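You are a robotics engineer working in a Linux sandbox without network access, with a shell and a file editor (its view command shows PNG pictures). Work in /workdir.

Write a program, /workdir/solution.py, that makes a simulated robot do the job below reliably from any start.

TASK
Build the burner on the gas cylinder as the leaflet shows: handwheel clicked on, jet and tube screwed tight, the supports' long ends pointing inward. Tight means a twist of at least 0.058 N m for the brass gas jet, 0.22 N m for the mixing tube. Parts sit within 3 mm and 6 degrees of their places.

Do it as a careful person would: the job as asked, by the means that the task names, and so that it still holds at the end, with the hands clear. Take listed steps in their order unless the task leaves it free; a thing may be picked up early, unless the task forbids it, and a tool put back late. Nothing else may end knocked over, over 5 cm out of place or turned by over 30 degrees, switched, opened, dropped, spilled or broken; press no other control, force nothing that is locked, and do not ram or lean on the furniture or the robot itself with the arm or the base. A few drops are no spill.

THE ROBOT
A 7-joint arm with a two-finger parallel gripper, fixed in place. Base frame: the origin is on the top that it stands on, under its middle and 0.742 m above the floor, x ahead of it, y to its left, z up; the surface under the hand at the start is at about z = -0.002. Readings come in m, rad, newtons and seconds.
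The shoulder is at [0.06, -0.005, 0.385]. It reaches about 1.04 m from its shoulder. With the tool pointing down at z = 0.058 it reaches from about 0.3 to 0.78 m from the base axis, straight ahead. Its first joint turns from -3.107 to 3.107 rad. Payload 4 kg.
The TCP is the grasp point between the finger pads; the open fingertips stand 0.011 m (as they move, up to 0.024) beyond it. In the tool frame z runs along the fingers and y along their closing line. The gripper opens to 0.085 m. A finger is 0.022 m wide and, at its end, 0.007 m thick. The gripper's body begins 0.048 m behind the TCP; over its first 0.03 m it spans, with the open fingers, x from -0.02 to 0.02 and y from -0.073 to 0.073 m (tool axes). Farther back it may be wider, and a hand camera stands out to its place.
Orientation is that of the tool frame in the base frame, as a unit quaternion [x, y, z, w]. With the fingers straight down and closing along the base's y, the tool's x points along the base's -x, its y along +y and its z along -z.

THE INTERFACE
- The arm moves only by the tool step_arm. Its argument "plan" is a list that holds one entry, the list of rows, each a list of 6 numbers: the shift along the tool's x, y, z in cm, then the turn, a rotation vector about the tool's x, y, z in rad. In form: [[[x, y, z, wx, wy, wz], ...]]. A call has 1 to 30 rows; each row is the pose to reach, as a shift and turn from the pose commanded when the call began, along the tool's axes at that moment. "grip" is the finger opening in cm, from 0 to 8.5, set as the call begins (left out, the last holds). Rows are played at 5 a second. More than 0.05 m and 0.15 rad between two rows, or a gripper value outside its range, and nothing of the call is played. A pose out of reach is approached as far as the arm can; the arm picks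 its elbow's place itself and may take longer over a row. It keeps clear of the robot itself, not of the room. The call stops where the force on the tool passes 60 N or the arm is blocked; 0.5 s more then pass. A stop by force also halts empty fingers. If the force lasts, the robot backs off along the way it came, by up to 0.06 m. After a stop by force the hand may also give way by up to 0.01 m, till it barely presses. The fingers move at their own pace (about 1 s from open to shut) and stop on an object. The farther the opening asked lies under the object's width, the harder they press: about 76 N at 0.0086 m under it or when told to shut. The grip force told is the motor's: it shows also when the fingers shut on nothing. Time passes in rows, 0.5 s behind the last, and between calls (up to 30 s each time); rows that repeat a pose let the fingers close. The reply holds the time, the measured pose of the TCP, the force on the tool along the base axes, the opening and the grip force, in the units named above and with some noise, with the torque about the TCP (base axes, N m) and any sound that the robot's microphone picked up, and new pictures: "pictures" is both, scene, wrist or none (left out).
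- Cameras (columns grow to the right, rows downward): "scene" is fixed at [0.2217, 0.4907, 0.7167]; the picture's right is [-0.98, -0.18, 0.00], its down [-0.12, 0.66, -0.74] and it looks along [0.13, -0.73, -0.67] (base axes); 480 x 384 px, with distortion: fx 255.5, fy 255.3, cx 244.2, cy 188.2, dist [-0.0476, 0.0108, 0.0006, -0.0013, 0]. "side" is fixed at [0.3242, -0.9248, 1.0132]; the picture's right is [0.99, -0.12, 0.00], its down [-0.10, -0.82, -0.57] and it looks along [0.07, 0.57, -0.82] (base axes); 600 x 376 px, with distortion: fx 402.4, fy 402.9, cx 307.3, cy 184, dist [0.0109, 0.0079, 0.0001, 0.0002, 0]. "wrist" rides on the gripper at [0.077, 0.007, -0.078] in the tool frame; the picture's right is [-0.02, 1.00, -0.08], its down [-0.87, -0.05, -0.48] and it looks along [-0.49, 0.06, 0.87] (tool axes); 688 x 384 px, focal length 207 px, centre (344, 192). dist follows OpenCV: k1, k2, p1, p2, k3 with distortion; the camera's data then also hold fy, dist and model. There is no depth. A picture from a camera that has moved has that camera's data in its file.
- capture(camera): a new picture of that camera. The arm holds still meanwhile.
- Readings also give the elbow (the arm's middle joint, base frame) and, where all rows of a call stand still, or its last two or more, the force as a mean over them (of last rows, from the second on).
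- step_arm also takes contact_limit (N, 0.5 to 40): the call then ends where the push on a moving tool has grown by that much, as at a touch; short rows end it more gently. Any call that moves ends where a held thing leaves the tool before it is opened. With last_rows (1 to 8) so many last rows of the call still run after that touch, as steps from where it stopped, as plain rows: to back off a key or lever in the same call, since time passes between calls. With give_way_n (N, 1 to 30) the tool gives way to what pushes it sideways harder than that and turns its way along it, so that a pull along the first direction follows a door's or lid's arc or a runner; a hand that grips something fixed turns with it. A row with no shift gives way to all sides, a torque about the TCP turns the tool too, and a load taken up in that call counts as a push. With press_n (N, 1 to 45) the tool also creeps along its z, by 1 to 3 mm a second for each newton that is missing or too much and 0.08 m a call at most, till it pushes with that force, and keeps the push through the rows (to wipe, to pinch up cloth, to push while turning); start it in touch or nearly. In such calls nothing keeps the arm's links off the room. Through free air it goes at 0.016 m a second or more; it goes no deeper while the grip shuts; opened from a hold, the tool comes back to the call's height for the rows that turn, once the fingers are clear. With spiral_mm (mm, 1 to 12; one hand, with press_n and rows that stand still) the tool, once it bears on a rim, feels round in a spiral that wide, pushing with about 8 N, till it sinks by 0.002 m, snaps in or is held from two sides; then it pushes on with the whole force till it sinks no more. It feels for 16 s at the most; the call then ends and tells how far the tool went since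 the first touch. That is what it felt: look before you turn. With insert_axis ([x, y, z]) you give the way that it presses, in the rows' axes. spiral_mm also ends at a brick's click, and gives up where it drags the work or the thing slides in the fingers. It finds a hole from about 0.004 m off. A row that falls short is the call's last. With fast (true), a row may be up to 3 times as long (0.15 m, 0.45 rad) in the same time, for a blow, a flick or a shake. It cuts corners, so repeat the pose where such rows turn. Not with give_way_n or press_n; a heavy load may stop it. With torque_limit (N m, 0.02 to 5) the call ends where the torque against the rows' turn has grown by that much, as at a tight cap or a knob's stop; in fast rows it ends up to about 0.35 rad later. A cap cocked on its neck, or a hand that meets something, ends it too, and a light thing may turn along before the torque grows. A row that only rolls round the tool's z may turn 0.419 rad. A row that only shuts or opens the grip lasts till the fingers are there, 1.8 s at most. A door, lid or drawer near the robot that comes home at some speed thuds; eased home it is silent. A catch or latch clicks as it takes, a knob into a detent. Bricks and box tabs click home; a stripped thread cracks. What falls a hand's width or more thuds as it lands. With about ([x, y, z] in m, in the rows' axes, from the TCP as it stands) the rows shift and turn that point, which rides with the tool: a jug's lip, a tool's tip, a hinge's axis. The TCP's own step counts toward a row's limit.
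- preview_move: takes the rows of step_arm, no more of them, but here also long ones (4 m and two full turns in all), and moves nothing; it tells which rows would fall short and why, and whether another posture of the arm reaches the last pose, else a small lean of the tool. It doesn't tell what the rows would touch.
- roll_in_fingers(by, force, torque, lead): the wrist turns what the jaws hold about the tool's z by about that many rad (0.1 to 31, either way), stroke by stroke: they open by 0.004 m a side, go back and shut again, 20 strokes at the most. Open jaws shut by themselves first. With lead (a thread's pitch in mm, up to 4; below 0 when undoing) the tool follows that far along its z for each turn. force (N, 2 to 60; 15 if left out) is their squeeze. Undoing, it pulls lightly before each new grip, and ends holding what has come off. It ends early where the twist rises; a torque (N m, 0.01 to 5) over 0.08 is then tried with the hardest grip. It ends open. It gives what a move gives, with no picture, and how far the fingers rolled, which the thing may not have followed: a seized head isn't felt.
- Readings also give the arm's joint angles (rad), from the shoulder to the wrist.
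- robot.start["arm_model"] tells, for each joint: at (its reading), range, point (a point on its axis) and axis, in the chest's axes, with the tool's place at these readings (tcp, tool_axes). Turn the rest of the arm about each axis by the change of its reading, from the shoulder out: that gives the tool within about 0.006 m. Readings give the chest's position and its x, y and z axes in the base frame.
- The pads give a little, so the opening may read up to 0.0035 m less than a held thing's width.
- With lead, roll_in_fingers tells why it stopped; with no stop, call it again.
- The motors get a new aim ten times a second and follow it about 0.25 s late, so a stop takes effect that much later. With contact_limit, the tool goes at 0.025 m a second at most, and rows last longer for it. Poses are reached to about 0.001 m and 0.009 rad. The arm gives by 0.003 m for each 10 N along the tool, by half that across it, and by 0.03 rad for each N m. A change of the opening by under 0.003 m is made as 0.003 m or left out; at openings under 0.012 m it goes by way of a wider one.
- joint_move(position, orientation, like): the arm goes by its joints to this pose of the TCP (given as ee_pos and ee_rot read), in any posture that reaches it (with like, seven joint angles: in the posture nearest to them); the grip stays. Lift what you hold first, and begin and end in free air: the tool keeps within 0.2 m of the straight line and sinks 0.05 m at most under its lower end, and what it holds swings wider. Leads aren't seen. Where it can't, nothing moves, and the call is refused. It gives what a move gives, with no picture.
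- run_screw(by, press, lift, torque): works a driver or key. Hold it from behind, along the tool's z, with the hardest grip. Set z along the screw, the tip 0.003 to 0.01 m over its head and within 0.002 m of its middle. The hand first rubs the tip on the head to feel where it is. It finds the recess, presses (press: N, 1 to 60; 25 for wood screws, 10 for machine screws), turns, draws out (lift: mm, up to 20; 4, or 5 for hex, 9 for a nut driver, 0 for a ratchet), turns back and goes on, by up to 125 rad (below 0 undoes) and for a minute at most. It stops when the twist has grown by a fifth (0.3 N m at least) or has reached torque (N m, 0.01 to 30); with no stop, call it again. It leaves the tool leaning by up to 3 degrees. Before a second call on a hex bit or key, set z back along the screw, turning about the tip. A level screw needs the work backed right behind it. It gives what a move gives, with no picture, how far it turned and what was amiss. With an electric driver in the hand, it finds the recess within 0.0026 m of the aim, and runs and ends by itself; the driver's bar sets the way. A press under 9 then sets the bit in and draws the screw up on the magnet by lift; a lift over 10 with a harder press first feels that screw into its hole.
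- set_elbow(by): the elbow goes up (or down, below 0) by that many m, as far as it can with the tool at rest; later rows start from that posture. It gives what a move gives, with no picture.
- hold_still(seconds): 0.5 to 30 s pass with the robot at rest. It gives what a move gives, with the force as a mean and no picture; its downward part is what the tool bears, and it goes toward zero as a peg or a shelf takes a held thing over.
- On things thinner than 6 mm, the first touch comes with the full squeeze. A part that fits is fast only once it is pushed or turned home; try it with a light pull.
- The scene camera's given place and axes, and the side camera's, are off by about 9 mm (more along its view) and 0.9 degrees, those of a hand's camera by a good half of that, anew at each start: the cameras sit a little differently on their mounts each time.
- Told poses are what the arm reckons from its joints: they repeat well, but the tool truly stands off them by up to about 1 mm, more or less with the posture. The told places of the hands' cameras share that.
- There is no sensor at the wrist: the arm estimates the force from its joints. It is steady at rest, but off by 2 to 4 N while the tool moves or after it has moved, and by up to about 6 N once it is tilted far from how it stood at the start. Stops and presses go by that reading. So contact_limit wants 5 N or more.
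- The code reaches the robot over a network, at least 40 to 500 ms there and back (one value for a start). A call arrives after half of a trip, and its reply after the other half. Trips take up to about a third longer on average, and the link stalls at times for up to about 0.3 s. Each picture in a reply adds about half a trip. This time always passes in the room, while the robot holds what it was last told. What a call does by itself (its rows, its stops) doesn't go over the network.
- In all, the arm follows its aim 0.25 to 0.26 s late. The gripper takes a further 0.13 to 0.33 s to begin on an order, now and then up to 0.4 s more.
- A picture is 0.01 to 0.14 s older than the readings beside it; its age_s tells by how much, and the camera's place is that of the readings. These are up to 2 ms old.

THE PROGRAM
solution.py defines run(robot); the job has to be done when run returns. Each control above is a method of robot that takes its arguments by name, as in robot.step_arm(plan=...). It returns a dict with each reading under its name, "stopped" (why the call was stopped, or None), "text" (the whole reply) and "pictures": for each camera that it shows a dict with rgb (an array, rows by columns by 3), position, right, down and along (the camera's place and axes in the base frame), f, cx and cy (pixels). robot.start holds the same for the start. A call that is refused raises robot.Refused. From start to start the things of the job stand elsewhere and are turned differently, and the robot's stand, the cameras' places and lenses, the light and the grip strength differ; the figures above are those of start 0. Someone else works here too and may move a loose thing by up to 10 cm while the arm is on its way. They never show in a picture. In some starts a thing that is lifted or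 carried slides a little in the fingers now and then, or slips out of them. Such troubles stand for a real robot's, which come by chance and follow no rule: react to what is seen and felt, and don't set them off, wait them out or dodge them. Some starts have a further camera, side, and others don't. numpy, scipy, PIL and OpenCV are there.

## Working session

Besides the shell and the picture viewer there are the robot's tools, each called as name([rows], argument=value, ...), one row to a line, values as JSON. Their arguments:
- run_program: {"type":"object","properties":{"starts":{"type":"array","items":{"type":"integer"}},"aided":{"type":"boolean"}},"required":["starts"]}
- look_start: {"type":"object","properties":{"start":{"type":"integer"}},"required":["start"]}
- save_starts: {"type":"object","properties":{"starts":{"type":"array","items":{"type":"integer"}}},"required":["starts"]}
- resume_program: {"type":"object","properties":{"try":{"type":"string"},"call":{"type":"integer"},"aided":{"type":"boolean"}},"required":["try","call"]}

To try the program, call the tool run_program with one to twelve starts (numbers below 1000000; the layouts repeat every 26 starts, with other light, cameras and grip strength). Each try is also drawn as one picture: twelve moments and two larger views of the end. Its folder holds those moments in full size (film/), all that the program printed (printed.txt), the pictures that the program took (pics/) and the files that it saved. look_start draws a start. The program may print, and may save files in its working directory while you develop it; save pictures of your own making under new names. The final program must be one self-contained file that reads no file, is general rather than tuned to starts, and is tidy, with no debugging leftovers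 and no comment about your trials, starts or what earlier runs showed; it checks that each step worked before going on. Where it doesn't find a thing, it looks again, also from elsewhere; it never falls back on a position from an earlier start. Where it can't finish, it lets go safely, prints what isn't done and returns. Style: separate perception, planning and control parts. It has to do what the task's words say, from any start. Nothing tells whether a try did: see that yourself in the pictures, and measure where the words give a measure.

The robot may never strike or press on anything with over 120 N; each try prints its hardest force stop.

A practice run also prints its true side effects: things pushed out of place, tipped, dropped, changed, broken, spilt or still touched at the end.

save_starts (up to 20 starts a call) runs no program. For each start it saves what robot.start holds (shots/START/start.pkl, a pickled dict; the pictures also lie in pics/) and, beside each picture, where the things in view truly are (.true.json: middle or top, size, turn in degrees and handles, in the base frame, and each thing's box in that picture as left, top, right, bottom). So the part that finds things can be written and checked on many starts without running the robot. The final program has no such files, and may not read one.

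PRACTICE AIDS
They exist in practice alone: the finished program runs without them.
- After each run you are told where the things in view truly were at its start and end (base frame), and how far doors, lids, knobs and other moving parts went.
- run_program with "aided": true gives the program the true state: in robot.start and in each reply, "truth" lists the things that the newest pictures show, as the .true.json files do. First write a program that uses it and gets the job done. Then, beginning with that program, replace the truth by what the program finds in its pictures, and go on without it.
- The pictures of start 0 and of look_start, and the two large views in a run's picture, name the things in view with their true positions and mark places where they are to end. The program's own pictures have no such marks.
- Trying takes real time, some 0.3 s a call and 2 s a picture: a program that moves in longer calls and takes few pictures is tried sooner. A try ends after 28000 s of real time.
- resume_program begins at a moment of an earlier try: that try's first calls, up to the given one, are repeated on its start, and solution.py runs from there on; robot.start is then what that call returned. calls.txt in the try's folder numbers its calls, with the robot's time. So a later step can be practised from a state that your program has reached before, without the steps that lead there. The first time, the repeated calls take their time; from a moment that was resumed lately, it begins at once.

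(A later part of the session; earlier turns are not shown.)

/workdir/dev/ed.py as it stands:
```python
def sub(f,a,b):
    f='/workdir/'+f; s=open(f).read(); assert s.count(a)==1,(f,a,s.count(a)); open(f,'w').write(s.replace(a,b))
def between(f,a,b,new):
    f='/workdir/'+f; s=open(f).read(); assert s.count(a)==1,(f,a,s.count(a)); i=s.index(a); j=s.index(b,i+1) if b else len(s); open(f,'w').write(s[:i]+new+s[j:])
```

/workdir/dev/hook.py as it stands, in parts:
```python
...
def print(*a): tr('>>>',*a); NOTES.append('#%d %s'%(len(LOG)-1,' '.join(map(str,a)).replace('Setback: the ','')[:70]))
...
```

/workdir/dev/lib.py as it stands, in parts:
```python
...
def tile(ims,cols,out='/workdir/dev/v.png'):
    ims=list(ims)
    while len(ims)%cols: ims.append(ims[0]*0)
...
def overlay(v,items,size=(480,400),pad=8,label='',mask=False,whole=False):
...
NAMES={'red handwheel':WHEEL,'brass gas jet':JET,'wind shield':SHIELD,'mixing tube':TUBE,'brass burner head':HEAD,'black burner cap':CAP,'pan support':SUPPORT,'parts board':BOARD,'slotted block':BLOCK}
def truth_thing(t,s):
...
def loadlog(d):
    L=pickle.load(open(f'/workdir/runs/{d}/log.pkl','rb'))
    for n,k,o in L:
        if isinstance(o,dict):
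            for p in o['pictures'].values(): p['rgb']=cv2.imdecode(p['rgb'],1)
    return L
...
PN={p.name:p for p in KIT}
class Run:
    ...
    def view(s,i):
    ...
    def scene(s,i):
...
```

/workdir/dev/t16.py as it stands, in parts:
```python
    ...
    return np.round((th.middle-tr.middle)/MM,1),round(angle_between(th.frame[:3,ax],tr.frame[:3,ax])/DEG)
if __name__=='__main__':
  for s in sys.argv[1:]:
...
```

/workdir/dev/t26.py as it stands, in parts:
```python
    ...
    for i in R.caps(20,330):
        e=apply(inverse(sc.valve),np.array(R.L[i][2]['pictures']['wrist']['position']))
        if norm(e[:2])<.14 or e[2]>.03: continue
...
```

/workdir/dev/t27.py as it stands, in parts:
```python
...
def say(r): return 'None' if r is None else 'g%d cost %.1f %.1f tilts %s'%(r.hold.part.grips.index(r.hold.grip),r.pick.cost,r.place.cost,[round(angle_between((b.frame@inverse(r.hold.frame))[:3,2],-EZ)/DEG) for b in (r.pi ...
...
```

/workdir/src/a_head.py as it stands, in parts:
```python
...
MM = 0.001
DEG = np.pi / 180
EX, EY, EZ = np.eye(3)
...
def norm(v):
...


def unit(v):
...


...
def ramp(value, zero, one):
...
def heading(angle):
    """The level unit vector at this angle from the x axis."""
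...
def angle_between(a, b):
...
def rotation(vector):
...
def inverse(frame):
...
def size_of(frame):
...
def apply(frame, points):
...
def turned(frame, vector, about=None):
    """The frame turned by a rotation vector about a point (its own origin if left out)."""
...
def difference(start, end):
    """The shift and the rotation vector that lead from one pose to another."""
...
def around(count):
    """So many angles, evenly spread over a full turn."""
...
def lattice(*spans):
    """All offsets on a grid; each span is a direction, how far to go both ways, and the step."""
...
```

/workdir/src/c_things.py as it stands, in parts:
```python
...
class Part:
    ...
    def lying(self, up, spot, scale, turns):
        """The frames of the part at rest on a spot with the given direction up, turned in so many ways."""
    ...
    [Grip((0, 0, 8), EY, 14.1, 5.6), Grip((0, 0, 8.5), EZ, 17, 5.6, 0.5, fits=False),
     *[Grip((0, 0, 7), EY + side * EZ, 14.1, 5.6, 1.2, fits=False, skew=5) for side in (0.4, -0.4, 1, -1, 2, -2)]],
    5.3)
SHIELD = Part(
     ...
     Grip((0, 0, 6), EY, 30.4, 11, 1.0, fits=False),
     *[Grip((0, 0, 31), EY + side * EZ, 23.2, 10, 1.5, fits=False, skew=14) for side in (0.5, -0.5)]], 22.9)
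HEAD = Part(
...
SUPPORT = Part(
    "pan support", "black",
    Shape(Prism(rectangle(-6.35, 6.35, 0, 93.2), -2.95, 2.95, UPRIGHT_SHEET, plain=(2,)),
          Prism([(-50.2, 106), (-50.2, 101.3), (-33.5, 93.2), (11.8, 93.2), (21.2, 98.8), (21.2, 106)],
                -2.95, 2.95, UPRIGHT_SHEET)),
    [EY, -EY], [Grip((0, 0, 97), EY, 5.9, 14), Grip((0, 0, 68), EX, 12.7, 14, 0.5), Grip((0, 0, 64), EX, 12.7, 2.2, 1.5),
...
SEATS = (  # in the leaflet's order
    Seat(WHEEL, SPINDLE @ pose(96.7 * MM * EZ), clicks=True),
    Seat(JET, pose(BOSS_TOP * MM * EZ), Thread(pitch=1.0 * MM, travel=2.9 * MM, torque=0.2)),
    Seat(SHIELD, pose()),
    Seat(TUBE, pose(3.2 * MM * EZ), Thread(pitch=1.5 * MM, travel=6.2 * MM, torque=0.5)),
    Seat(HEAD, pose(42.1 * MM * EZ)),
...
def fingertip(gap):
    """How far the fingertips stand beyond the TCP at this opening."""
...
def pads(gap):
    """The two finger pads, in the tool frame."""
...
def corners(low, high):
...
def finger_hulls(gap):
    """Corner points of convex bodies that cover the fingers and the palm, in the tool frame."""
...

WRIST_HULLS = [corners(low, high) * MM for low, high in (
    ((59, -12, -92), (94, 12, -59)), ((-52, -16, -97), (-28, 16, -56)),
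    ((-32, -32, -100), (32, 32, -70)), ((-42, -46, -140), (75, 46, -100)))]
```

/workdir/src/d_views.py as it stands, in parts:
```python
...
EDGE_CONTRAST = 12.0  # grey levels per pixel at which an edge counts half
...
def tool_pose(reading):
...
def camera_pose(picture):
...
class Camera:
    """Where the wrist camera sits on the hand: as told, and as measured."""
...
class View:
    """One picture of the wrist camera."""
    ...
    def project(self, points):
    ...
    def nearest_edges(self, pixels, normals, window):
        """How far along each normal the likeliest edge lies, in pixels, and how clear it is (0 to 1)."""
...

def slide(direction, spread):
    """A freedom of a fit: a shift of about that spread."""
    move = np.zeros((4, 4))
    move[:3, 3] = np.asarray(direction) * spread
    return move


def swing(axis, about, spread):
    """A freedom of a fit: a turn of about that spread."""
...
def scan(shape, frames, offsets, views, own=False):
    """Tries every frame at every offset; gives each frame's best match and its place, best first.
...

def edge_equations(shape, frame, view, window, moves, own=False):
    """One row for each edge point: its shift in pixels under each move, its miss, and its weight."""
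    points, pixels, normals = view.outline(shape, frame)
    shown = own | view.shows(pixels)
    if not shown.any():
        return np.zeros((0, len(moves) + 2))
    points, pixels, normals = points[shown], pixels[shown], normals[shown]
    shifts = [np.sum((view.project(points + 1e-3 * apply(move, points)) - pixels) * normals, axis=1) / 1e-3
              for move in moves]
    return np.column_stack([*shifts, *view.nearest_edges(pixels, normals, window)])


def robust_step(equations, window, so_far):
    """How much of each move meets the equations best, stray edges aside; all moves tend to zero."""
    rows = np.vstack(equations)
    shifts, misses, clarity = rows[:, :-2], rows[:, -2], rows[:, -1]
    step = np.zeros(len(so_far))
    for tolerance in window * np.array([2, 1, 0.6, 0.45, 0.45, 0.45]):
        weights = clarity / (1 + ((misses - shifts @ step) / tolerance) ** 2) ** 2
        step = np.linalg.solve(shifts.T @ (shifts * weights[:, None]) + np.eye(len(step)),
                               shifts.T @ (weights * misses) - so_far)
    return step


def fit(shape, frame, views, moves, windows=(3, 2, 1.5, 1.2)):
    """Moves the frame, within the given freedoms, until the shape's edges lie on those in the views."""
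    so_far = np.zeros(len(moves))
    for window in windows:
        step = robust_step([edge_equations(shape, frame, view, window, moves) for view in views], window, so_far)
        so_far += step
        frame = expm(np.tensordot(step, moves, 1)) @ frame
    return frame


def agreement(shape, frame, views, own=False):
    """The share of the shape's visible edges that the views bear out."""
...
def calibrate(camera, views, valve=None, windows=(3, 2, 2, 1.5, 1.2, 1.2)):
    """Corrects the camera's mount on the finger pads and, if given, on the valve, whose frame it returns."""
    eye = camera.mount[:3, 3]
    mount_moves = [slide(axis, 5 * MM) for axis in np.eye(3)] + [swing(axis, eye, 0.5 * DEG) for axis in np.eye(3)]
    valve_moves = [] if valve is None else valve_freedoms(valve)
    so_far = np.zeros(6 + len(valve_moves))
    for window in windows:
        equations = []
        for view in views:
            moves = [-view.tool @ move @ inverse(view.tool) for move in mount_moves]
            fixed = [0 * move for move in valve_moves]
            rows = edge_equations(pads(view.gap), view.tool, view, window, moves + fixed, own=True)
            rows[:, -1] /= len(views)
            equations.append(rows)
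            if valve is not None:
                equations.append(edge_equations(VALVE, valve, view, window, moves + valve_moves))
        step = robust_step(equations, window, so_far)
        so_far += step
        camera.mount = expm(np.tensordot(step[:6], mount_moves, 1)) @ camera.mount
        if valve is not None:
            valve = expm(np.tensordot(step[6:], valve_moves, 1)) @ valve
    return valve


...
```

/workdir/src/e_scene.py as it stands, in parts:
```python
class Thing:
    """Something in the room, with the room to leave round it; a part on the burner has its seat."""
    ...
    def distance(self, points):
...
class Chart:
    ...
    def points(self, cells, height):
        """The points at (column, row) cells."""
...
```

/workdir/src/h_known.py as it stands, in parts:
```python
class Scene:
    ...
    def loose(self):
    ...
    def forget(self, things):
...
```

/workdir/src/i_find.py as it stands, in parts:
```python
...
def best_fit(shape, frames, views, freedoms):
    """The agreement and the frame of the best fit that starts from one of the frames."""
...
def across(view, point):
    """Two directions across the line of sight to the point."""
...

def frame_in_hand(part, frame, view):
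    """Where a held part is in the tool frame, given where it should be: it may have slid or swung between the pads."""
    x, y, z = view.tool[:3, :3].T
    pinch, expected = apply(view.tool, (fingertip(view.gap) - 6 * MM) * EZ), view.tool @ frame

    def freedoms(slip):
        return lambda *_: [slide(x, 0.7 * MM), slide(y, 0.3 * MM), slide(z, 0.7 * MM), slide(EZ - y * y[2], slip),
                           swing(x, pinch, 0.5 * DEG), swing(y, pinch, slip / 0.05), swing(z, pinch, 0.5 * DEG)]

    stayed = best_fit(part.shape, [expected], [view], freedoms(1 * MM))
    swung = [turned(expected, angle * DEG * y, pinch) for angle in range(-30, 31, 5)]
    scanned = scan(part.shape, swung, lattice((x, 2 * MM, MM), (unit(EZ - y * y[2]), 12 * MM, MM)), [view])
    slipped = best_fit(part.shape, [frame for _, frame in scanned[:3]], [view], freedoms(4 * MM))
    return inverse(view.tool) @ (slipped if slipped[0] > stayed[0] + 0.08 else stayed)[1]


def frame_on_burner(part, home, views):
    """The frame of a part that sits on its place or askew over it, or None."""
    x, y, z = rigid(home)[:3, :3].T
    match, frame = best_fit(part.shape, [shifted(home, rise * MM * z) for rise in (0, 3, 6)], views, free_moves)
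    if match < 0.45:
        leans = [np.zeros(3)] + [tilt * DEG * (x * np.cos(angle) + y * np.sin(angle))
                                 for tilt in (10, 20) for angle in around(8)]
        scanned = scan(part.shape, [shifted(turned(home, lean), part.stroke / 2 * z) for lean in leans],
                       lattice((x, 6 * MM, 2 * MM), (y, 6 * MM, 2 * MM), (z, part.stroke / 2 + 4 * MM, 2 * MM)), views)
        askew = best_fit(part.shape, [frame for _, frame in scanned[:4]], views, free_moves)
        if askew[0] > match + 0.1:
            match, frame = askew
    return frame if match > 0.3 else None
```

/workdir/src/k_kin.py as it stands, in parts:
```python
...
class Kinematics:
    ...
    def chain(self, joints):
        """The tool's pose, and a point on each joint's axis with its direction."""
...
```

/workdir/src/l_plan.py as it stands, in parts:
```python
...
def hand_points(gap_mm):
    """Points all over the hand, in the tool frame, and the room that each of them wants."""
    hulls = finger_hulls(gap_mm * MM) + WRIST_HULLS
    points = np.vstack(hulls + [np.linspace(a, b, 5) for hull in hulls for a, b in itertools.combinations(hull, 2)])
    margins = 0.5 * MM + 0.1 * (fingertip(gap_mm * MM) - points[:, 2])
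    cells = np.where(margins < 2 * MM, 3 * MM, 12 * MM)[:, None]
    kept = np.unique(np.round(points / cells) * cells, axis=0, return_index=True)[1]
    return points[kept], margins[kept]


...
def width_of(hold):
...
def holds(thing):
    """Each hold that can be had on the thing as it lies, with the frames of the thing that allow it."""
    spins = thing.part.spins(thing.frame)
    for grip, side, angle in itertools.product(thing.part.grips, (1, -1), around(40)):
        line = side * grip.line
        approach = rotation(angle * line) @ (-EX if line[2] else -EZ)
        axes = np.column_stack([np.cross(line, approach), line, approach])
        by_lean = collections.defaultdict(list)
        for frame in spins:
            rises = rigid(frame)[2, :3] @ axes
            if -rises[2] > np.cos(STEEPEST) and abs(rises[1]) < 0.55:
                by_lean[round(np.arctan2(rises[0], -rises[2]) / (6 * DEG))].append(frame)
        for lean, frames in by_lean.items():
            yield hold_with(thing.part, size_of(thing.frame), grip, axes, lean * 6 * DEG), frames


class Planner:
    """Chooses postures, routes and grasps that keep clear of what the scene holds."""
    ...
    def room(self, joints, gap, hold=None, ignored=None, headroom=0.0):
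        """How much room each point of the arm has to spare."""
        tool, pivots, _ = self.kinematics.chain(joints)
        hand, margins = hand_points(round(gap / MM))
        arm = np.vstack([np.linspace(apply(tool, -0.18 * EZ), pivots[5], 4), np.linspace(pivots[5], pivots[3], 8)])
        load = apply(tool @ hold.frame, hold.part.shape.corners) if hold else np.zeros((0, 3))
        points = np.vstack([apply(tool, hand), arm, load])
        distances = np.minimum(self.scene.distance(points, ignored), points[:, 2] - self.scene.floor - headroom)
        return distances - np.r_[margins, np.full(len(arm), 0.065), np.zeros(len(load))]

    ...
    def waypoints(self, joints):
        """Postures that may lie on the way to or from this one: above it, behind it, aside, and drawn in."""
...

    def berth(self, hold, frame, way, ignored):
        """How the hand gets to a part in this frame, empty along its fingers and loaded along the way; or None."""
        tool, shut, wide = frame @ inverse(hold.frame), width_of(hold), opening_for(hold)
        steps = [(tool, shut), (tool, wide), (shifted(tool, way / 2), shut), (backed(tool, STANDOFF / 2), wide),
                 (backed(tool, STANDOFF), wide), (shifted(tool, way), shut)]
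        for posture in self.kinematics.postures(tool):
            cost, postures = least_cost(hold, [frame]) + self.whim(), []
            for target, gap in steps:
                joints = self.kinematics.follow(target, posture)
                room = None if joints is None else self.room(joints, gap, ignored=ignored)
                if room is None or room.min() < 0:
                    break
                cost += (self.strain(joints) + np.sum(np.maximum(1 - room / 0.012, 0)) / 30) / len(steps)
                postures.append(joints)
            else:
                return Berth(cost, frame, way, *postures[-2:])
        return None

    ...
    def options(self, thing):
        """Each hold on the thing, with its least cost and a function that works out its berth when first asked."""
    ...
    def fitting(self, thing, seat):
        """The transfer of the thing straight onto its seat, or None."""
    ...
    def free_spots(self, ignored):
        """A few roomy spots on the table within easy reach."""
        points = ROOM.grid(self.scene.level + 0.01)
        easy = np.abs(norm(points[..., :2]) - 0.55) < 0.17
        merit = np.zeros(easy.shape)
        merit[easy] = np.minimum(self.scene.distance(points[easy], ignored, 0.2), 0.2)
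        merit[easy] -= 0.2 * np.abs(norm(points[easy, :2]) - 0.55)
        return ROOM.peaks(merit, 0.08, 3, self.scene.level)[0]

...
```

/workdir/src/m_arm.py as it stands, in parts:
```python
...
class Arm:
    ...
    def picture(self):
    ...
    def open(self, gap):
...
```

View /workdir/dev/v.png

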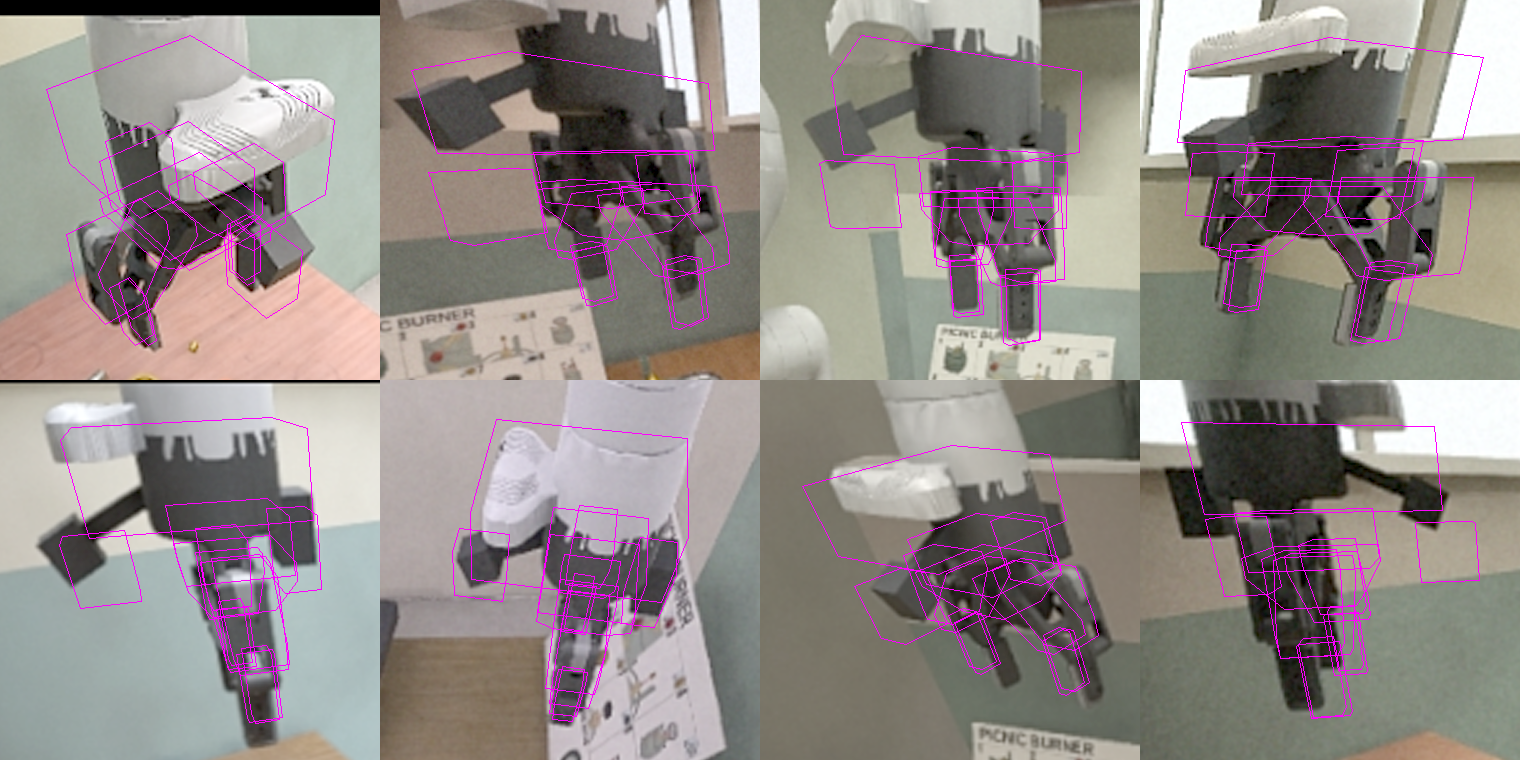

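```bash
cd /workdir/dev; cat > t28.py <<'EOF'
from lib import *
def load(s,cam):
    st=pickle.load(open(f'../shots/{s}/start.pkl','rb')); p=dict(st['pictures'][cam]); T=tool_pose(st); C=camera_pose(p)
    K=np.array([[p['f'],0,p['cx']-.5],[0,p.get('fy',p['f']),p['cy']-.5],[0,0,1.]]); K2=K.copy(); K2[1,1]=K[0,0]
    p['rgb']=(255*(cv2.undistort(np.array(p['rgb']),K,np.array(p.get('dist',[0]*5),float),None,K2)/255.)**.6).astype(np.uint8)
    v=View(p,Camera(st,p),.085); v.open_sight=np.ones(v.rgb.shape[:2],bool)
    a,b=across(v,T[:3,3]); m,F=scan(pads(.085),[T],lattice((a,.025,.001),(b,.025,.001),(np.cross(a,b),.024,.006)),[v])[0]
    return v,F,inverse(T)@camera_pose(st['pictures']['wrist']),m
def ring(r,z0,z1): return np.array([r*heading(a)+z*EZ for a in around(12) for z in (z0,z1)])*MM
def model(mount): return [apply(mount,corners((-12,-12,-26),(12,12,-2))*MM),corners((-52,-16,-108),(-28,16,-70))*MM,ring(39,-130,-88),ring(44,-180,-130),corners((35,-46,-152),(76,46,-126))*MM]+finger_hulls(.085)
if __name__=='__main__':
    L=[]
    for s in range(26):
        st=pickle.load(open(f'../shots/{s}/start.pkl','rb')); T=tool_pose(st); m=inverse(T)@camera_pose(st['pictures']['wrist']); L.append(np.r_[m[:3,3]/MM,m[:3,2],apply(inverse(T),st['pictures']['scene']['position'])])
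    L=np.array(L); print(L[:,:6].min(0),L[:,:6].max(0))
    ims=[]
    for s in map(int,sys.argv[1:]):
        v,F,mount,m=load(s,'scene'); H=[v.project(apply(F,h)) for h in model(mount)]; A=np.vstack(H); lo,hi=A.min(0)-6,A.max(0)+6; z=400/max(hi-lo); c=(lo+hi)/2
        M=np.array([[z,0,190-z*c[0]],[0,z,200-z*c[1]]]); im=cv2.warpAffine(v.rgb[:,:,::-1].copy(),M,(380,400),flags=cv2.INTER_CUBIC)
        for k,h in enumerate(H): cv2.polylines(im,[cv2.convexHull(np.round(h@M[:,:2].T+M[:,2]).astype(np.int32))],True,(255,0,255) if k<5 else (0,200,0),1)
        cv2.putText(im,'%d %s'%(s,L[s,6:].round(2)),(3,14),0,.5,(0,255,255)); ims.append(im)
    tile(ims,4)
EOF
python t28.py 4 11 12 9 10 18 17 15
```

```text
[ 73.     -5.891 -81.9    -0.495  -0.066   0.868] [ 85.038   7.152 -75.2    -0.362   0.062   0.931]
```

View /workdir/dev/v.png

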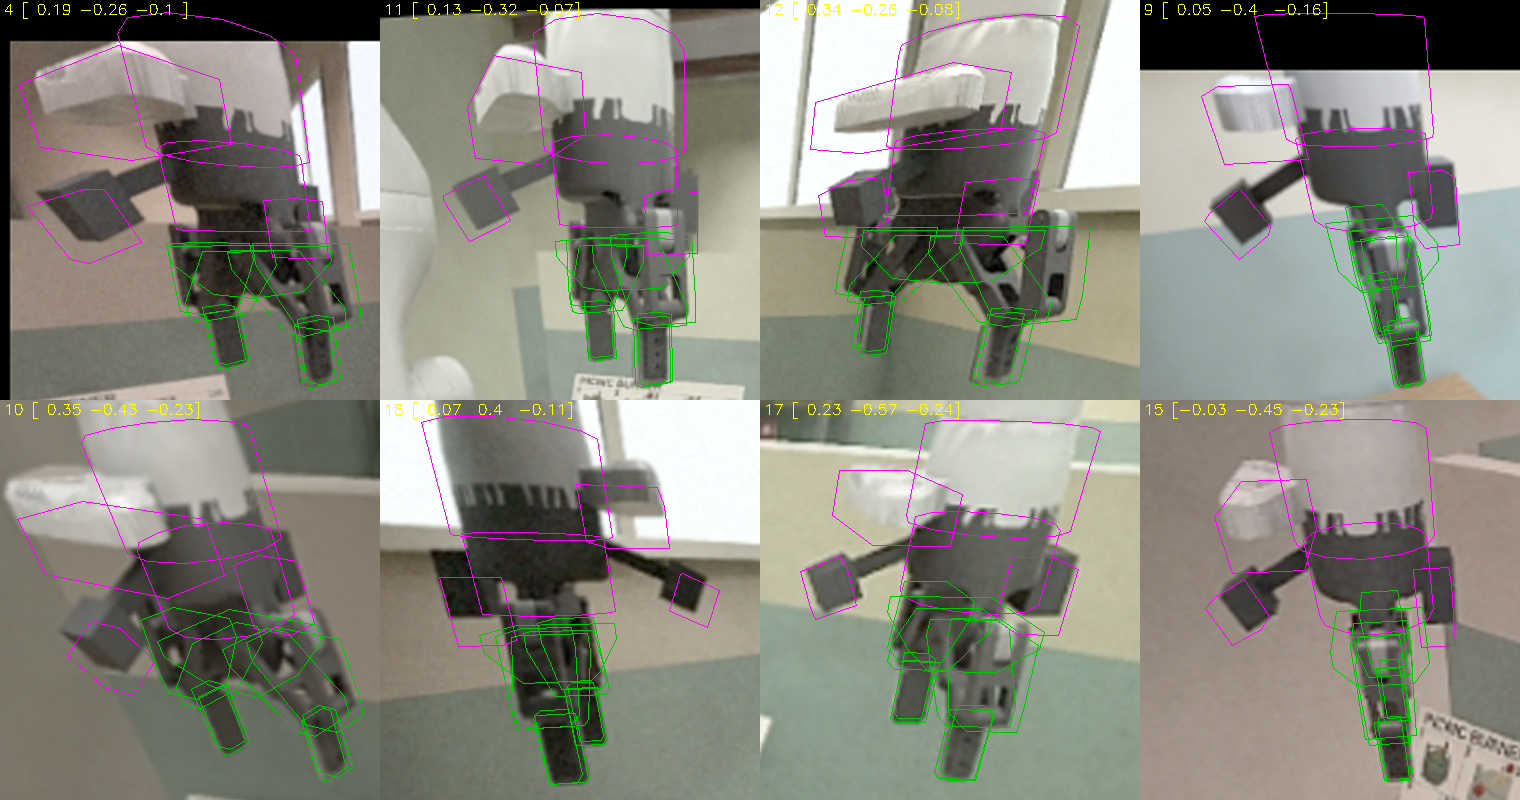

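```bash
cd /workdir/dev; python - <<'EOF'
from ed import *
f='src/c_things.py'
between(f,'WRIST_HULLS =',None,'''WRIST_HULLS = [hull * MM for hull in (
    corners((-16, -18, -33), (16, 18, 0)) @ rotation(25 * DEG * EY) + (79, 0, -79),  # the camera
    corners((-53, -16, -120), (-28, 16, -79)),
    corners((-18, -64, -98), (18, 64, -78)),
    corners((30, -46, -165), (78, 46, -135)),
    *[corners((-41, -12, -160), (41, 12, -98)) @ rotation(angle * EZ) for angle in around(12)[:6]])]
''')
f='src/l_plan.py'
sub(f,'margins = 0.5 * MM + 0.1 * (fingertip(gap_mm * MM) - points[:, 2])\n    cells = np.where(margins < 2 * MM,','margins = 0.5 * MM + 0.05 * (fingertip(gap_mm * MM) - points[:, 2])\n    cells = np.where(margins < 1.3 * MM,')
sub(f,'np.sum(np.maximum(1 - room / 0.012, 0)) / 30','np.sum(ramp(room, 0.015, 0)) / 40')
sub(f,'np.full(len(arm), 0.065)','np.full(len(arm), 0.06)')
sub('dev/t28.py','def model(mount): return','def model(mount): return WRIST_HULLS+finger_hulls(.085)\ndef old(mount): return')
EOF
python t28.py 9 18 15 16;  python t25.py 022_66:69:JET 022_70:69:JET | sed 's/  */ /g; s/floor.wall/F/g; s/hand//g'; python -c "
from lib import *
print(len(hand_points(30)[0]))"
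```

```text
[ 73.     -5.891 -81.9    -0.495  -0.066   0.868] [ 85.038   7.152 -75.2    -0.362   0.062   0.931]
022_66:69:JET valve [0.303 0.237 0.182] at [0.303 0.35 0.002] r 111.3 az rel robot 52 az in valve -169 axis rel radial -59
3564 6
 g4 tilt 27 toward -14 [1.1 1.1 0. 1.4 0.1 1.1 0.2] ['2.1 [-53. 16. -79.] cyl', '17.5 [-11. 24. 23.] cyl', '14.9 [-11. 14. 24.] cyl', '26.7 [-11. 14. 24.] cyl']
 g5 tilt 27 toward -14 [1.1 1.1 0. 1.4 0.1 1.1 0.2] ['2.1 [-53. 16. -79.] cyl', '17.5 [-11. 24. 23.] cyl', '14.9 [-11. 14. 24.] cyl', '26.7 [-11. 14. 24.] cyl']
 g5 tilt 45 toward -14 [ 1.1 1.4 0. 0.9 0.2 1.6 -3. ] ['1.7 [ 94. -18. -72.] cyl', '21.8 [ -8. -32. 20.] wind shield', '14.6 [ 11. -14. 24.] cyl', '27.0 [-18. 64. -98.] leaflet']
 g4 tilt 45 toward -14 [ 1.1 1.4 0. 0.9 0.2 1.6 -3. ] ['1.7 [ 94. -18. -72.] cyl', '21.8 [ -8. -32. 20.] wind shield', '14.6 [ 11. -14. 24.] cyl', '27.0 [-18. 64. -98.] leaflet']
 g5 tilt 36 toward -14 [1.1 1.3 0. 1.2 0.2 1.3 0.2] ['1.1 [ 94. 18. -72.] wind shield', '24.3 [-11. 24. 23.] cyl', '14.4 [-11. 14. 24.] cyl', '26.8 [-11. 14. 24.] cyl']
022_70:69:JET valve [ 0.418 -0.209 0.176] at [ 0.358 -0.117 0.001] r 110.9 az rel robot 150 az in valve -91 axis rel radial -131
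3120 0
 g7 tilt 41 toward -23 [ 0.3 1.2 0. 2.3 -1.3 -0.7 -0.4] ['-2.9 arm0 pan support', '-2.8 [ -53. 16. -120.] pan support', '7.1 [ -53. 0. -120.] pan support', '3.9 [ -53. -16. -110.] pan support']
 g6 tilt 41 toward -23 [ 0.3 1.2 0. 2.3 -1.3 -0.7 -0.4] ['-2.9 arm0 pan support', '-2.8 [ -53. 16. -120.] pan support', '7.1 [ -53. 0. -120.] pan support', '3.9 [ -53. -16. -110.] pan support']
 g4 tilt 22 toward -24 [ 0. 1. 0. 2.4 2.2 0.5 -0. ] ['-4.4 [-53. -16. -79.] cyl', '4.1 [104. 18. -95.] pan support', '2.1 [ 107. -18. -102.] pan support', '3.9 [100. -18. -87.] pan support']
 g5 tilt 22 toward -24 [ 0. 1. 0. 2.4 2.2 0.5 -0. ] ['-4.4 [-53. -16. -79.] cyl', '4.1 [104. 18. -95.] pan support', '2.1 [ 107. -18. -102.] pan support', '3.9 [100. -18. -87.] pan support']
 g4 tilt 30 toward -41 [0.1 1. 0. 2.2 1.5 0.5 0.6] ['-5.8 [11. 24. 23.] F', '-4.9 [ 107. 9. -102.] pan support', '-2.1 [ 93. 18. -109.] pan support', '-3.9 [ 90. 18. -83.] pan support']
758
```

View /workdir/dev/v.png

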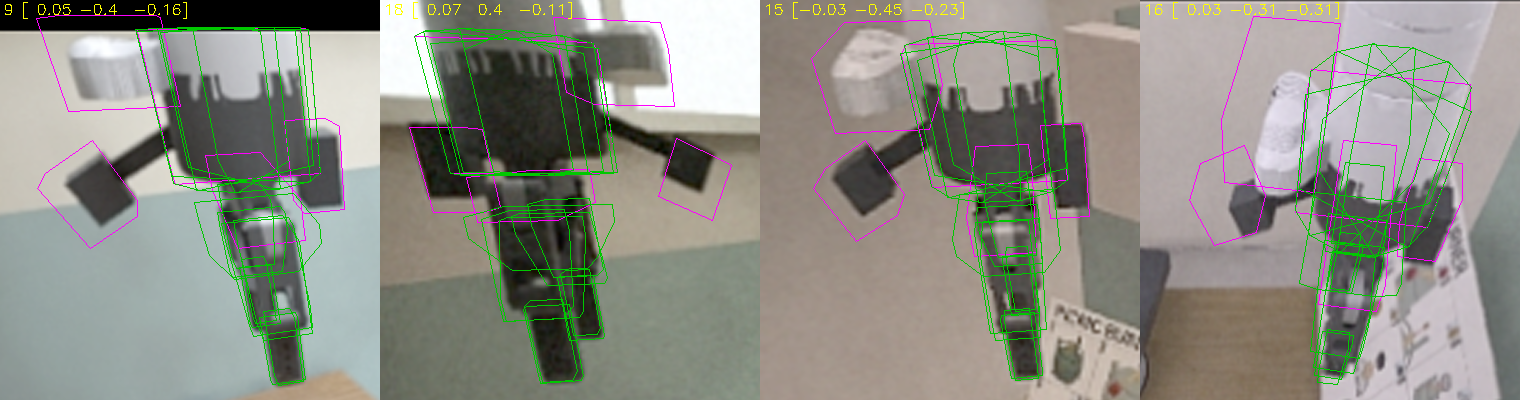

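```bash
cd /workdir/dev; python - <<'EOF'
from ed import *
f='src/l_plan.py'
sub(f,'margins = 0.5 * MM + 0.05 * (fingertip(gap_mm * MM) - points[:, 2])\n    cells = np.where(margins < 1.3 * MM,','margins = 0.5 * MM + 0.025 * (fingertip(gap_mm * MM) - points[:, 2])\n    cells = np.where(margins < 0.9 * MM,')
sub(f,'np.sum(ramp(room, 0.015, 0)) / 40','np.sum(ramp(room, 0.025, 0) ** 2) / 40')
sub(f,'np.full(len(arm), 0.06)','np.full(len(arm), 0.055)')
sub(f,'''        steps = [(tool, shut), (tool, wide)''','''        if apply(tool, pads(wide).corners)[:, 2].min() < self.scene.floor:
            return None
        steps = [(tool, wide), (tool, shut)''')
sub(f,'''pads(wide).corners''','''hand_points(round(wide / MM))[0]''')
f='src/c_things.py'
sub(f,'(0.4, -0.4, 1, -1, 2, -2)]],\n    5.3)','(0.3, 0.6, 1, 1.7)]], 5.3)')
sub(f,'for side in (0.5, -0.5)]]','for side in (0.25, 0.5)]]')
EOF
python t27.py 022_66:69:1 022_70:69:1 021_52:67:1; cat > t29.py <<'EOF'
from lib import *
from t27 import say
R=Run('022_67'); sc=R.scene(425); pl=Planner(R.kin,sc); sc.forget([t for t in sc.loose() if t.part is SUPPORT]); sp=pl.free_spots(None); print(sp)
for f in SUPPORT.lying(EY,sp[0],size_of(sc.valve),8)[::2]:
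    th=Thing(SUPPORT.shape,f,part=SUPPORT); op=pl.options(th)
    print(f[:3,2].round(1),[(SUPPORT.grips.index(h.grip),round(angle_between(h.frame[:3,2],-EZ)/DEG)) for _,h,p in op if p()][::2],[say(pl.fitting(th,s)) for s in SEATS[7:]])
EOF
python t29.py
```

```text
022_66:69:1 [0.303 0.35  0.002] None | g5 cost 2.2 2.2 tilts [27, 16] t 0.6 10.0 1.5 2 2.2 hand[ 11. -24.  23.] floor/wall
022_70:69:1 [ 0.358 -0.117  0.001] None | g1 cost 2.8 1.1 tilts [42, 3] t 0.3 10.0 12.9 4 0.3 hand[  8. -30.  20.] cyl
021_52:67:1 [ 0.559 -0.482  0.005] None | g0 cost 0.6 1.5 tilts [0, 0] t 0.4 15.8 0.3 2 1.8 hand[-11. -21.  24.] floor/wall
[[ 0.29  -0.32  -0.008]
 [ 0.71  -0.04  -0.008]
 [ 0.36   0.13  -0.008]]
[1. 0. 0.] [(2, 117), (2, 99), (2, 72), (2, 72), (2, 90), (2, 117)] ['g2 cost 2.9 5.2 tilts [27, 63]', 'g2 cost 2.9 4.3 tilts [27, 63]']
[0. 1. 0.] [(2, 117), (2, 99), (2, 72), (2, 36), (2, 63), (2, 81), (2, 108)] ['g2 cost 4.8 2.7 tilts [54, 36]', 'g2 cost 4.8 2.5 tilts [54, 36]']
[-1.  0.  0.] [(2, 117), (2, 99), (2, 72), (2, 81), (2, 108), (2, 126)] ['None', 'None']
[-0. -1.  0.] [(2, 135), (2, 117), (2, 99), (2, 72), (2, 63), (2, 81), (2, 108), (2, 126), (2, 144)] ['g2 cost 2.5 4.6 tilts [27, 63]', 'g2 cost 2.5 4.4 tilts [27, 63]']
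```

```bash
cd /workdir/dev; python - <<'EOF'
from ed import *
f='src/l_plan.py'
sub(f,'/ (6 * DEG))].append','/ (3 * DEG))].append'); sub(f,'lean * 6 * DEG','lean * 3 * DEG')
sub(f,'ROOM.peaks(merit, 0.08, 3,','ROOM.peaks(merit, 0.06, 4,')
sub(f,'''    def berth(self, hold, frame''','''    def showing(self, joints, camera, hold):
        """A posture near this one in which the camera sees the held part against the bare table."""

        def merit(posture):
            tool = self.kinematics.chain(posture)[0]
            eye, end = apply(tool, [camera.mount[:3, 3], hold.frame[:3, 3]])
            sight = end + np.outer(np.arange(0, 0.4, 0.01), unit(end - eye))
            room = min(self.room(posture, width_of(hold), hold).min(), 0.02)
            bare = self.scene.distance(sight[sight[:, 2] > self.scene.level]).min(initial=0.04)
            return 10 * room + bare - 0.02 * np.abs(posture - joints).max()

        return max([joints, *self.waypoints(joints)], key=merit)

    def berth(self, hold, frame''')
f='src/d_views.py'
sub(f,'''

def slide(direction''','''
    def first_edge(self, pixel, direction, window):
        """How far beyond the pixel the first clear edge lies, going along the direction through the window."""
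        offsets = np.arange(-window, window, 0.25)
        line = (pixel + offsets[None, :, None] * direction).astype(np.float32)
        profile = cv2.remap(self.vivid, line, None, cv2.INTER_CUBIC)[0]
        slope = 4 * norm(ndimage.gaussian_filter1d(profile, 3, axis=0, order=1))
        peaks = (slope == ndimage.maximum_filter1d(slope, 9)) & (slope > max(0.3 * slope.max(), EDGE_CONTRAST / 2))
        return offsets[peaks][0] if peaks.any() else 0.0


def slide(direction''')
sub(f,'''def edge_equations(''','''def pixel_shifts(view, points, directions, moves):
    """For each move, by how many pixels it shifts the points along their directions in the picture."""
    pixels = view.project(points)
    return [np.sum((view.project(points + 1e-3 * apply(move, points)) - pixels) * directions, axis=1) / 1e-3
            for move in moves]


def moved(frame, moves, amounts):
    return expm(np.tensordot(amounts, moves, 1)) @ frame


def edge_equations(''')
between(f,'''    points, pixels, normals = points[shown]''','''def robust_step''','''    return np.column_stack([*pixel_shifts(view, points[shown], normals[shown], moves),
                            *view.nearest_edges(pixels[shown], normals[shown], window)])


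''')
sub(f,'frame = expm(np.tensordot(step, moves, 1)) @ frame','frame = moved(frame, moves, step)')
sub(f,'expm(np.tensordot(step[:6], mount_moves, 1)) @ camera.mount','moved(camera.mount, mount_moves, step[:6])')
sub(f,'expm(np.tensordot(step[6:], valve_moves, 1)) @ valve','moved(valve, valve_moves, step[6:])')
f='src/i_find.py'
between(f,'def frame_in_hand','def frame_on_burner','''def edge_on_frame(shape, frame, view, pinch, moves):
    """A flat part held by its faces shows as a strip, of which only the two ends tell how it has slid."""
    points = apply(frame, shape.corners * (1, 0, 1))
    ends = points[np.argsort(view.project(points)[:, 1])[[0, -1]]]
    outward = unit(view.project(ends) - view.project(pinch))
    misses = list(map(view.first_edge, view.project(ends), outward, (28, 15)))
    equations = np.column_stack([*pixel_shifts(view, ends, outward, moves), misses, (1, 1)])
    return moved(frame, moves, robust_step([equations], 100, np.zeros(len(moves))))


def frame_in_hand(part, frame, view):
    """Where a held part is in the tool frame, given where it should be: it may have slid or swung between the pads."""
    x, y, z = view.tool[:3, :3].T
    pinch, expected = apply(view.tool, (fingertip(view.gap) - 6 * MM) * EZ), view.tool @ frame
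    give = [slide(y, 0.5 * MM), swing(x, pinch, 0.7 * DEG), swing(z, pinch, 0.7 * DEG)]

    def slips(length, angle):
        return [slide(x, length), slide(z, length), swing(y, pinch, angle)]

    if part is SUPPORT and abs(frame[1, 1]) > 0.5:
        _, lined_up = scan(part.shape, [turned(expected, angle * DEG * x, pinch) for angle in (-1, -0.5, 0, 0.5, 1)],
                           lattice((y, MM, MM / 3)), [view])[0]
        lined_up = fit(part.shape, lined_up, [view], give, windows=(1.5, 1.2))
        return inverse(view.tool) @ edge_on_frame(part.shape, lined_up, view, pinch, slips(3 * MM, 3 * DEG))

    def merit(result):
        shift, turn = difference(expected, result[1])
        return result[0] - 0.04 * np.sqrt(norm(shift) / (5 * MM) + norm(turn) / (3 * DEG))

    swung = [turned(expected, angle * DEG * y, pinch) for angle in range(-28, 29, 4)]
    scanned = sorted(scan(part.shape, swung, lattice((x, 12 * MM, MM), (z, 12 * MM, MM)), [view]), key=merit)
    fits = [best_fit(part.shape, [start], [view], lambda *_: give + slips(MM, DEG))
            for _, start in [(0, expected), *scanned[-4:]]]
    return inverse(view.tool) @ max(fits, key=merit)[1]


''')
EOF
cat > t30.py <<'EOF'
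from lib import *
import collections
st=collections.defaultdict(list)
for d in sorted(sum([glob.glob(f'../runs/{a}_*/states.pkl') for a in sys.argv[1:]],[])):
    R=Run(d.split('/')[2])
    for k in sorted(k[1] for k in R.S if not isinstance(k,int) and k[0]=='hand'):
        n,f,r0=R.S[('hand',k)]; v=R.view(k); p=PN[n]
        ts=[truth_thing(dict(t,tilt=t['tilt']*sg),size_of(f)) for t in v.truth if NAMES.get(t['name']) is p for sg in ((1,-1) if p is SUPPORT else (1,))]
        if not ts or R.d=='022_start76': continue
        r=v.tool@frame_in_hand(p,f,v); ts=[t for t in ts if norm(t.middle-v.tool[:3,3])<.09]
        if not ts: continue
        t=min(ts,key=lambda t:norm(t.frame[:3,3]-r[:3,3]))
        def e(F):
            pt=np.zeros(3) if p is SUPPORT else p.shape.middle; dd=(apply(F,pt)-apply(t.frame,pt))/MM; ax=unit(t.frame[:3,2]); a=dd@ax
            return np.array([norm(dd-a*ax),a,angle_between(F[:3,2],ax)/DEG])
        E=e(r); st[n].append(np.r_[E,e(v.tool@r0)])
        if E[0]>2.2 or abs(E[1])>2 or E[2]>3 or norm(e(v.tool@f))>4: print(R.d.replace('start',''),k,n[-7:],'new',E.round(1),'old',e(v.tool@r0).round(1),'nominal',e(v.tool@f).round(1))
for n,E in st.items(): print(n,len(E),np.sqrt(np.mean(np.square(E),0)).round(1))
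EOF
python t30.py 020 021 022 | sed 's/  */ /g'
```

```text
021_52 96 gas jet new [ 5.4 -0.4 0.2] old [ 1.6 -0.2 0.3] nominal [1.5 0.4 0.3]
021_52 280 support new [9.9 4.8 4.6] old [ 1.4 -0.2 0.9] nominal [ 0.9 -0.4 0.7]
021_52 308 support new [10.3 -7. 5.1] old [ 2.1 -0.2 0.3] nominal [ 1.9 -0.3 0.2]
021_56 225 ng tube new [ 1.3 -0.2 4.3] old [1.4 0.3 0.4] nominal [1.4 0.8 0.3]
021_59 78 gas jet new [2.7 0.6 0.3] old [0.3 0.6 0.3] nominal [0.4 1.3 0.2]
021_59 183 ng tube new [0.2 0.6 4.1] old [0.8 0.5 4.9] nominal [0.9 1.3 0.3]
021_59 344 support new [ 14.7 -10.6 7.8] old [0.4 0.6 1.1] nominal [0.5 0.8 1. ]
021_63 76 gas jet new [ 3.6 -0.3 0.3] old [ 1.4 -0.3 0.3] nominal [1.4 0.3 0.3]
021_63 164 ng tube new [ 1. -1.1 3.9] old [ 0.9 -0.8 0.9] nominal [ 1.1 -0.5 0.3]
022_57 123 gas jet new [6. 1. 0.1] old [0.9 0.9 0.1] nominal [0.9 0.9 0.1]
022_57 162 shield new [ 0.6 -0.7 4.3] old [ 0.6 -0.5 4.4] nominal [3.5 3.4 0.3]
022_57 344 support new [13.5 6.3 5. ] old [34. 0.4 23.1] nominal [1. 4.4 0.6]
022_57 377 support new [13.7 6. 5.4] old [26. -8.3 14.4] nominal [ 2. -0.4 0.7]
022_63 243 support new [2.3 1.5 2.3] old [ 0.9 -0.1 0.6] nominal [ 1. -0.1 0.8]
022_63 299 support new [2.1 2. 3.1] old [0.9 0.4 0.4] nominal [ 0.5 -0.1 0.1]
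022_64 45 ndwheel new [0.1 2.3 0.9] old [0.5 1.7 0.9] nominal [0.3 1.1 0.4]
022_64 53 ndwheel new [1.7 0.9 5.8] old [2.1 0.7 5.8] nominal [ 7.4 3. 18.5]
022_65 163 ng tube new [1.7 0.7 4. ] old [0.5 1.2 0.4] nominal [0.6 1.8 0.1]
022_65 254 support new [16.3 8. 6.9] old [1.7 0.3 0.2] nominal [1.5 0.4 0.1]
022_65 295 support new [3.6 2.5 4.1] old [6.7 5.1 5.1] nominal [7.2 5.3 5.4]
022_65 304 support new [3.7 2. 4. ] old [6.6 4.2 4.9] nominal [8.1 4.5 5.7]
022_65 340 support new [15.1 6.2 5.9] old [ 2.8 -1.3 1. ] nominal [ 3.3 -0.7 1.3]
022_67 103 gas jet new [2.6 1.1 0.1] old [2.6 1.1 0.1] nominal [2.6 1.1 0.1]
022_67 328 support new [5.4 0.3 2.9] old [8. 5.2 0.3] nominal [7.8 5.3 0.3]
022_67 337 support new [ 4. -0.2 0.8] old [7.7 4.6 1.1] nominal [7.7 4.9 1.2]
022_70 46 ndwheel new [0.5 0.4 3.6] old [0.4 0.6 0.2] nominal [0.6 0.6 0.2]
handwheel 12 [0.9 0.9 2.2 1. 0.8 1.9]
gas jet 9 [3.3 0.7 0.2 1.2 0.7 0.3]
wind shield 8 [0.7 0.5 1.6 0.6 0.4 1.6]
mixing tube 8 [1.1 0.6 2.9 1.1 0.6 1.9]
burner head 8 [0.6 0.5 0.7 0.6 0.5 0.6]
burner cap 8 [0.7 0.7 1. 0.8 0.7 1.1]
pan support 25 [ 7.4 3.9 3.6 10.7 2.9 6.5]
```

```bash
cd /workdir/dev; cat > t31.py <<'EOF'
from lib import *
ims=[]
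for a in sys.argv[1:]:
    d,k=a.split(':'); k=int(k); R=Run(d); n,f,r=R.S[('hand',k)]; v=R.view(k); p=PN[n]; r=frame_in_hand(p,f,v)
    t=min([t for t in v.truth if NAMES.get(t['name']) is p],key=lambda t:norm(t['centre']-v.tool[:3,3]))
    print(a,n,'true tilt',t['tilt'],'est %.1f'%(angle_between((v.tool@r)[:3,2],EZ)/DEG),'ag %.2f %.2f'%(agreement(p.shape,v.tool@f,[v]),agreement(p.shape,v.tool@r,[v])),'gap',v.gap)
    ims.append(overlay(v,[(p.shape,v.tool@r),(p.shape,v.tool@f)],(300,380),pad=14,label=a,mask=True))
tile(ims,5)
EOF
python t31.py 021_56:225 021_59:183 022_65:163 021_52:96 022_57:123
```

```text
021_56:225 mixing tube true tilt 1 est 4.3 ag 0.48 0.67 gap 0.0225
021_59:183 mixing tube true tilt 2 est 4.1 ag 0.52 0.74 gap 0.0216
022_65:163 mixing tube true tilt 1 est 4.0 ag 0.50 0.68 gap 0.0239
021_52:96 gas jet true tilt 0 est 0.2 ag 0.35 0.77 gap 0.0145
022_57:123 gas jet true tilt 0 est 0.1 ag 0.52 0.59 gap 0.0148
```

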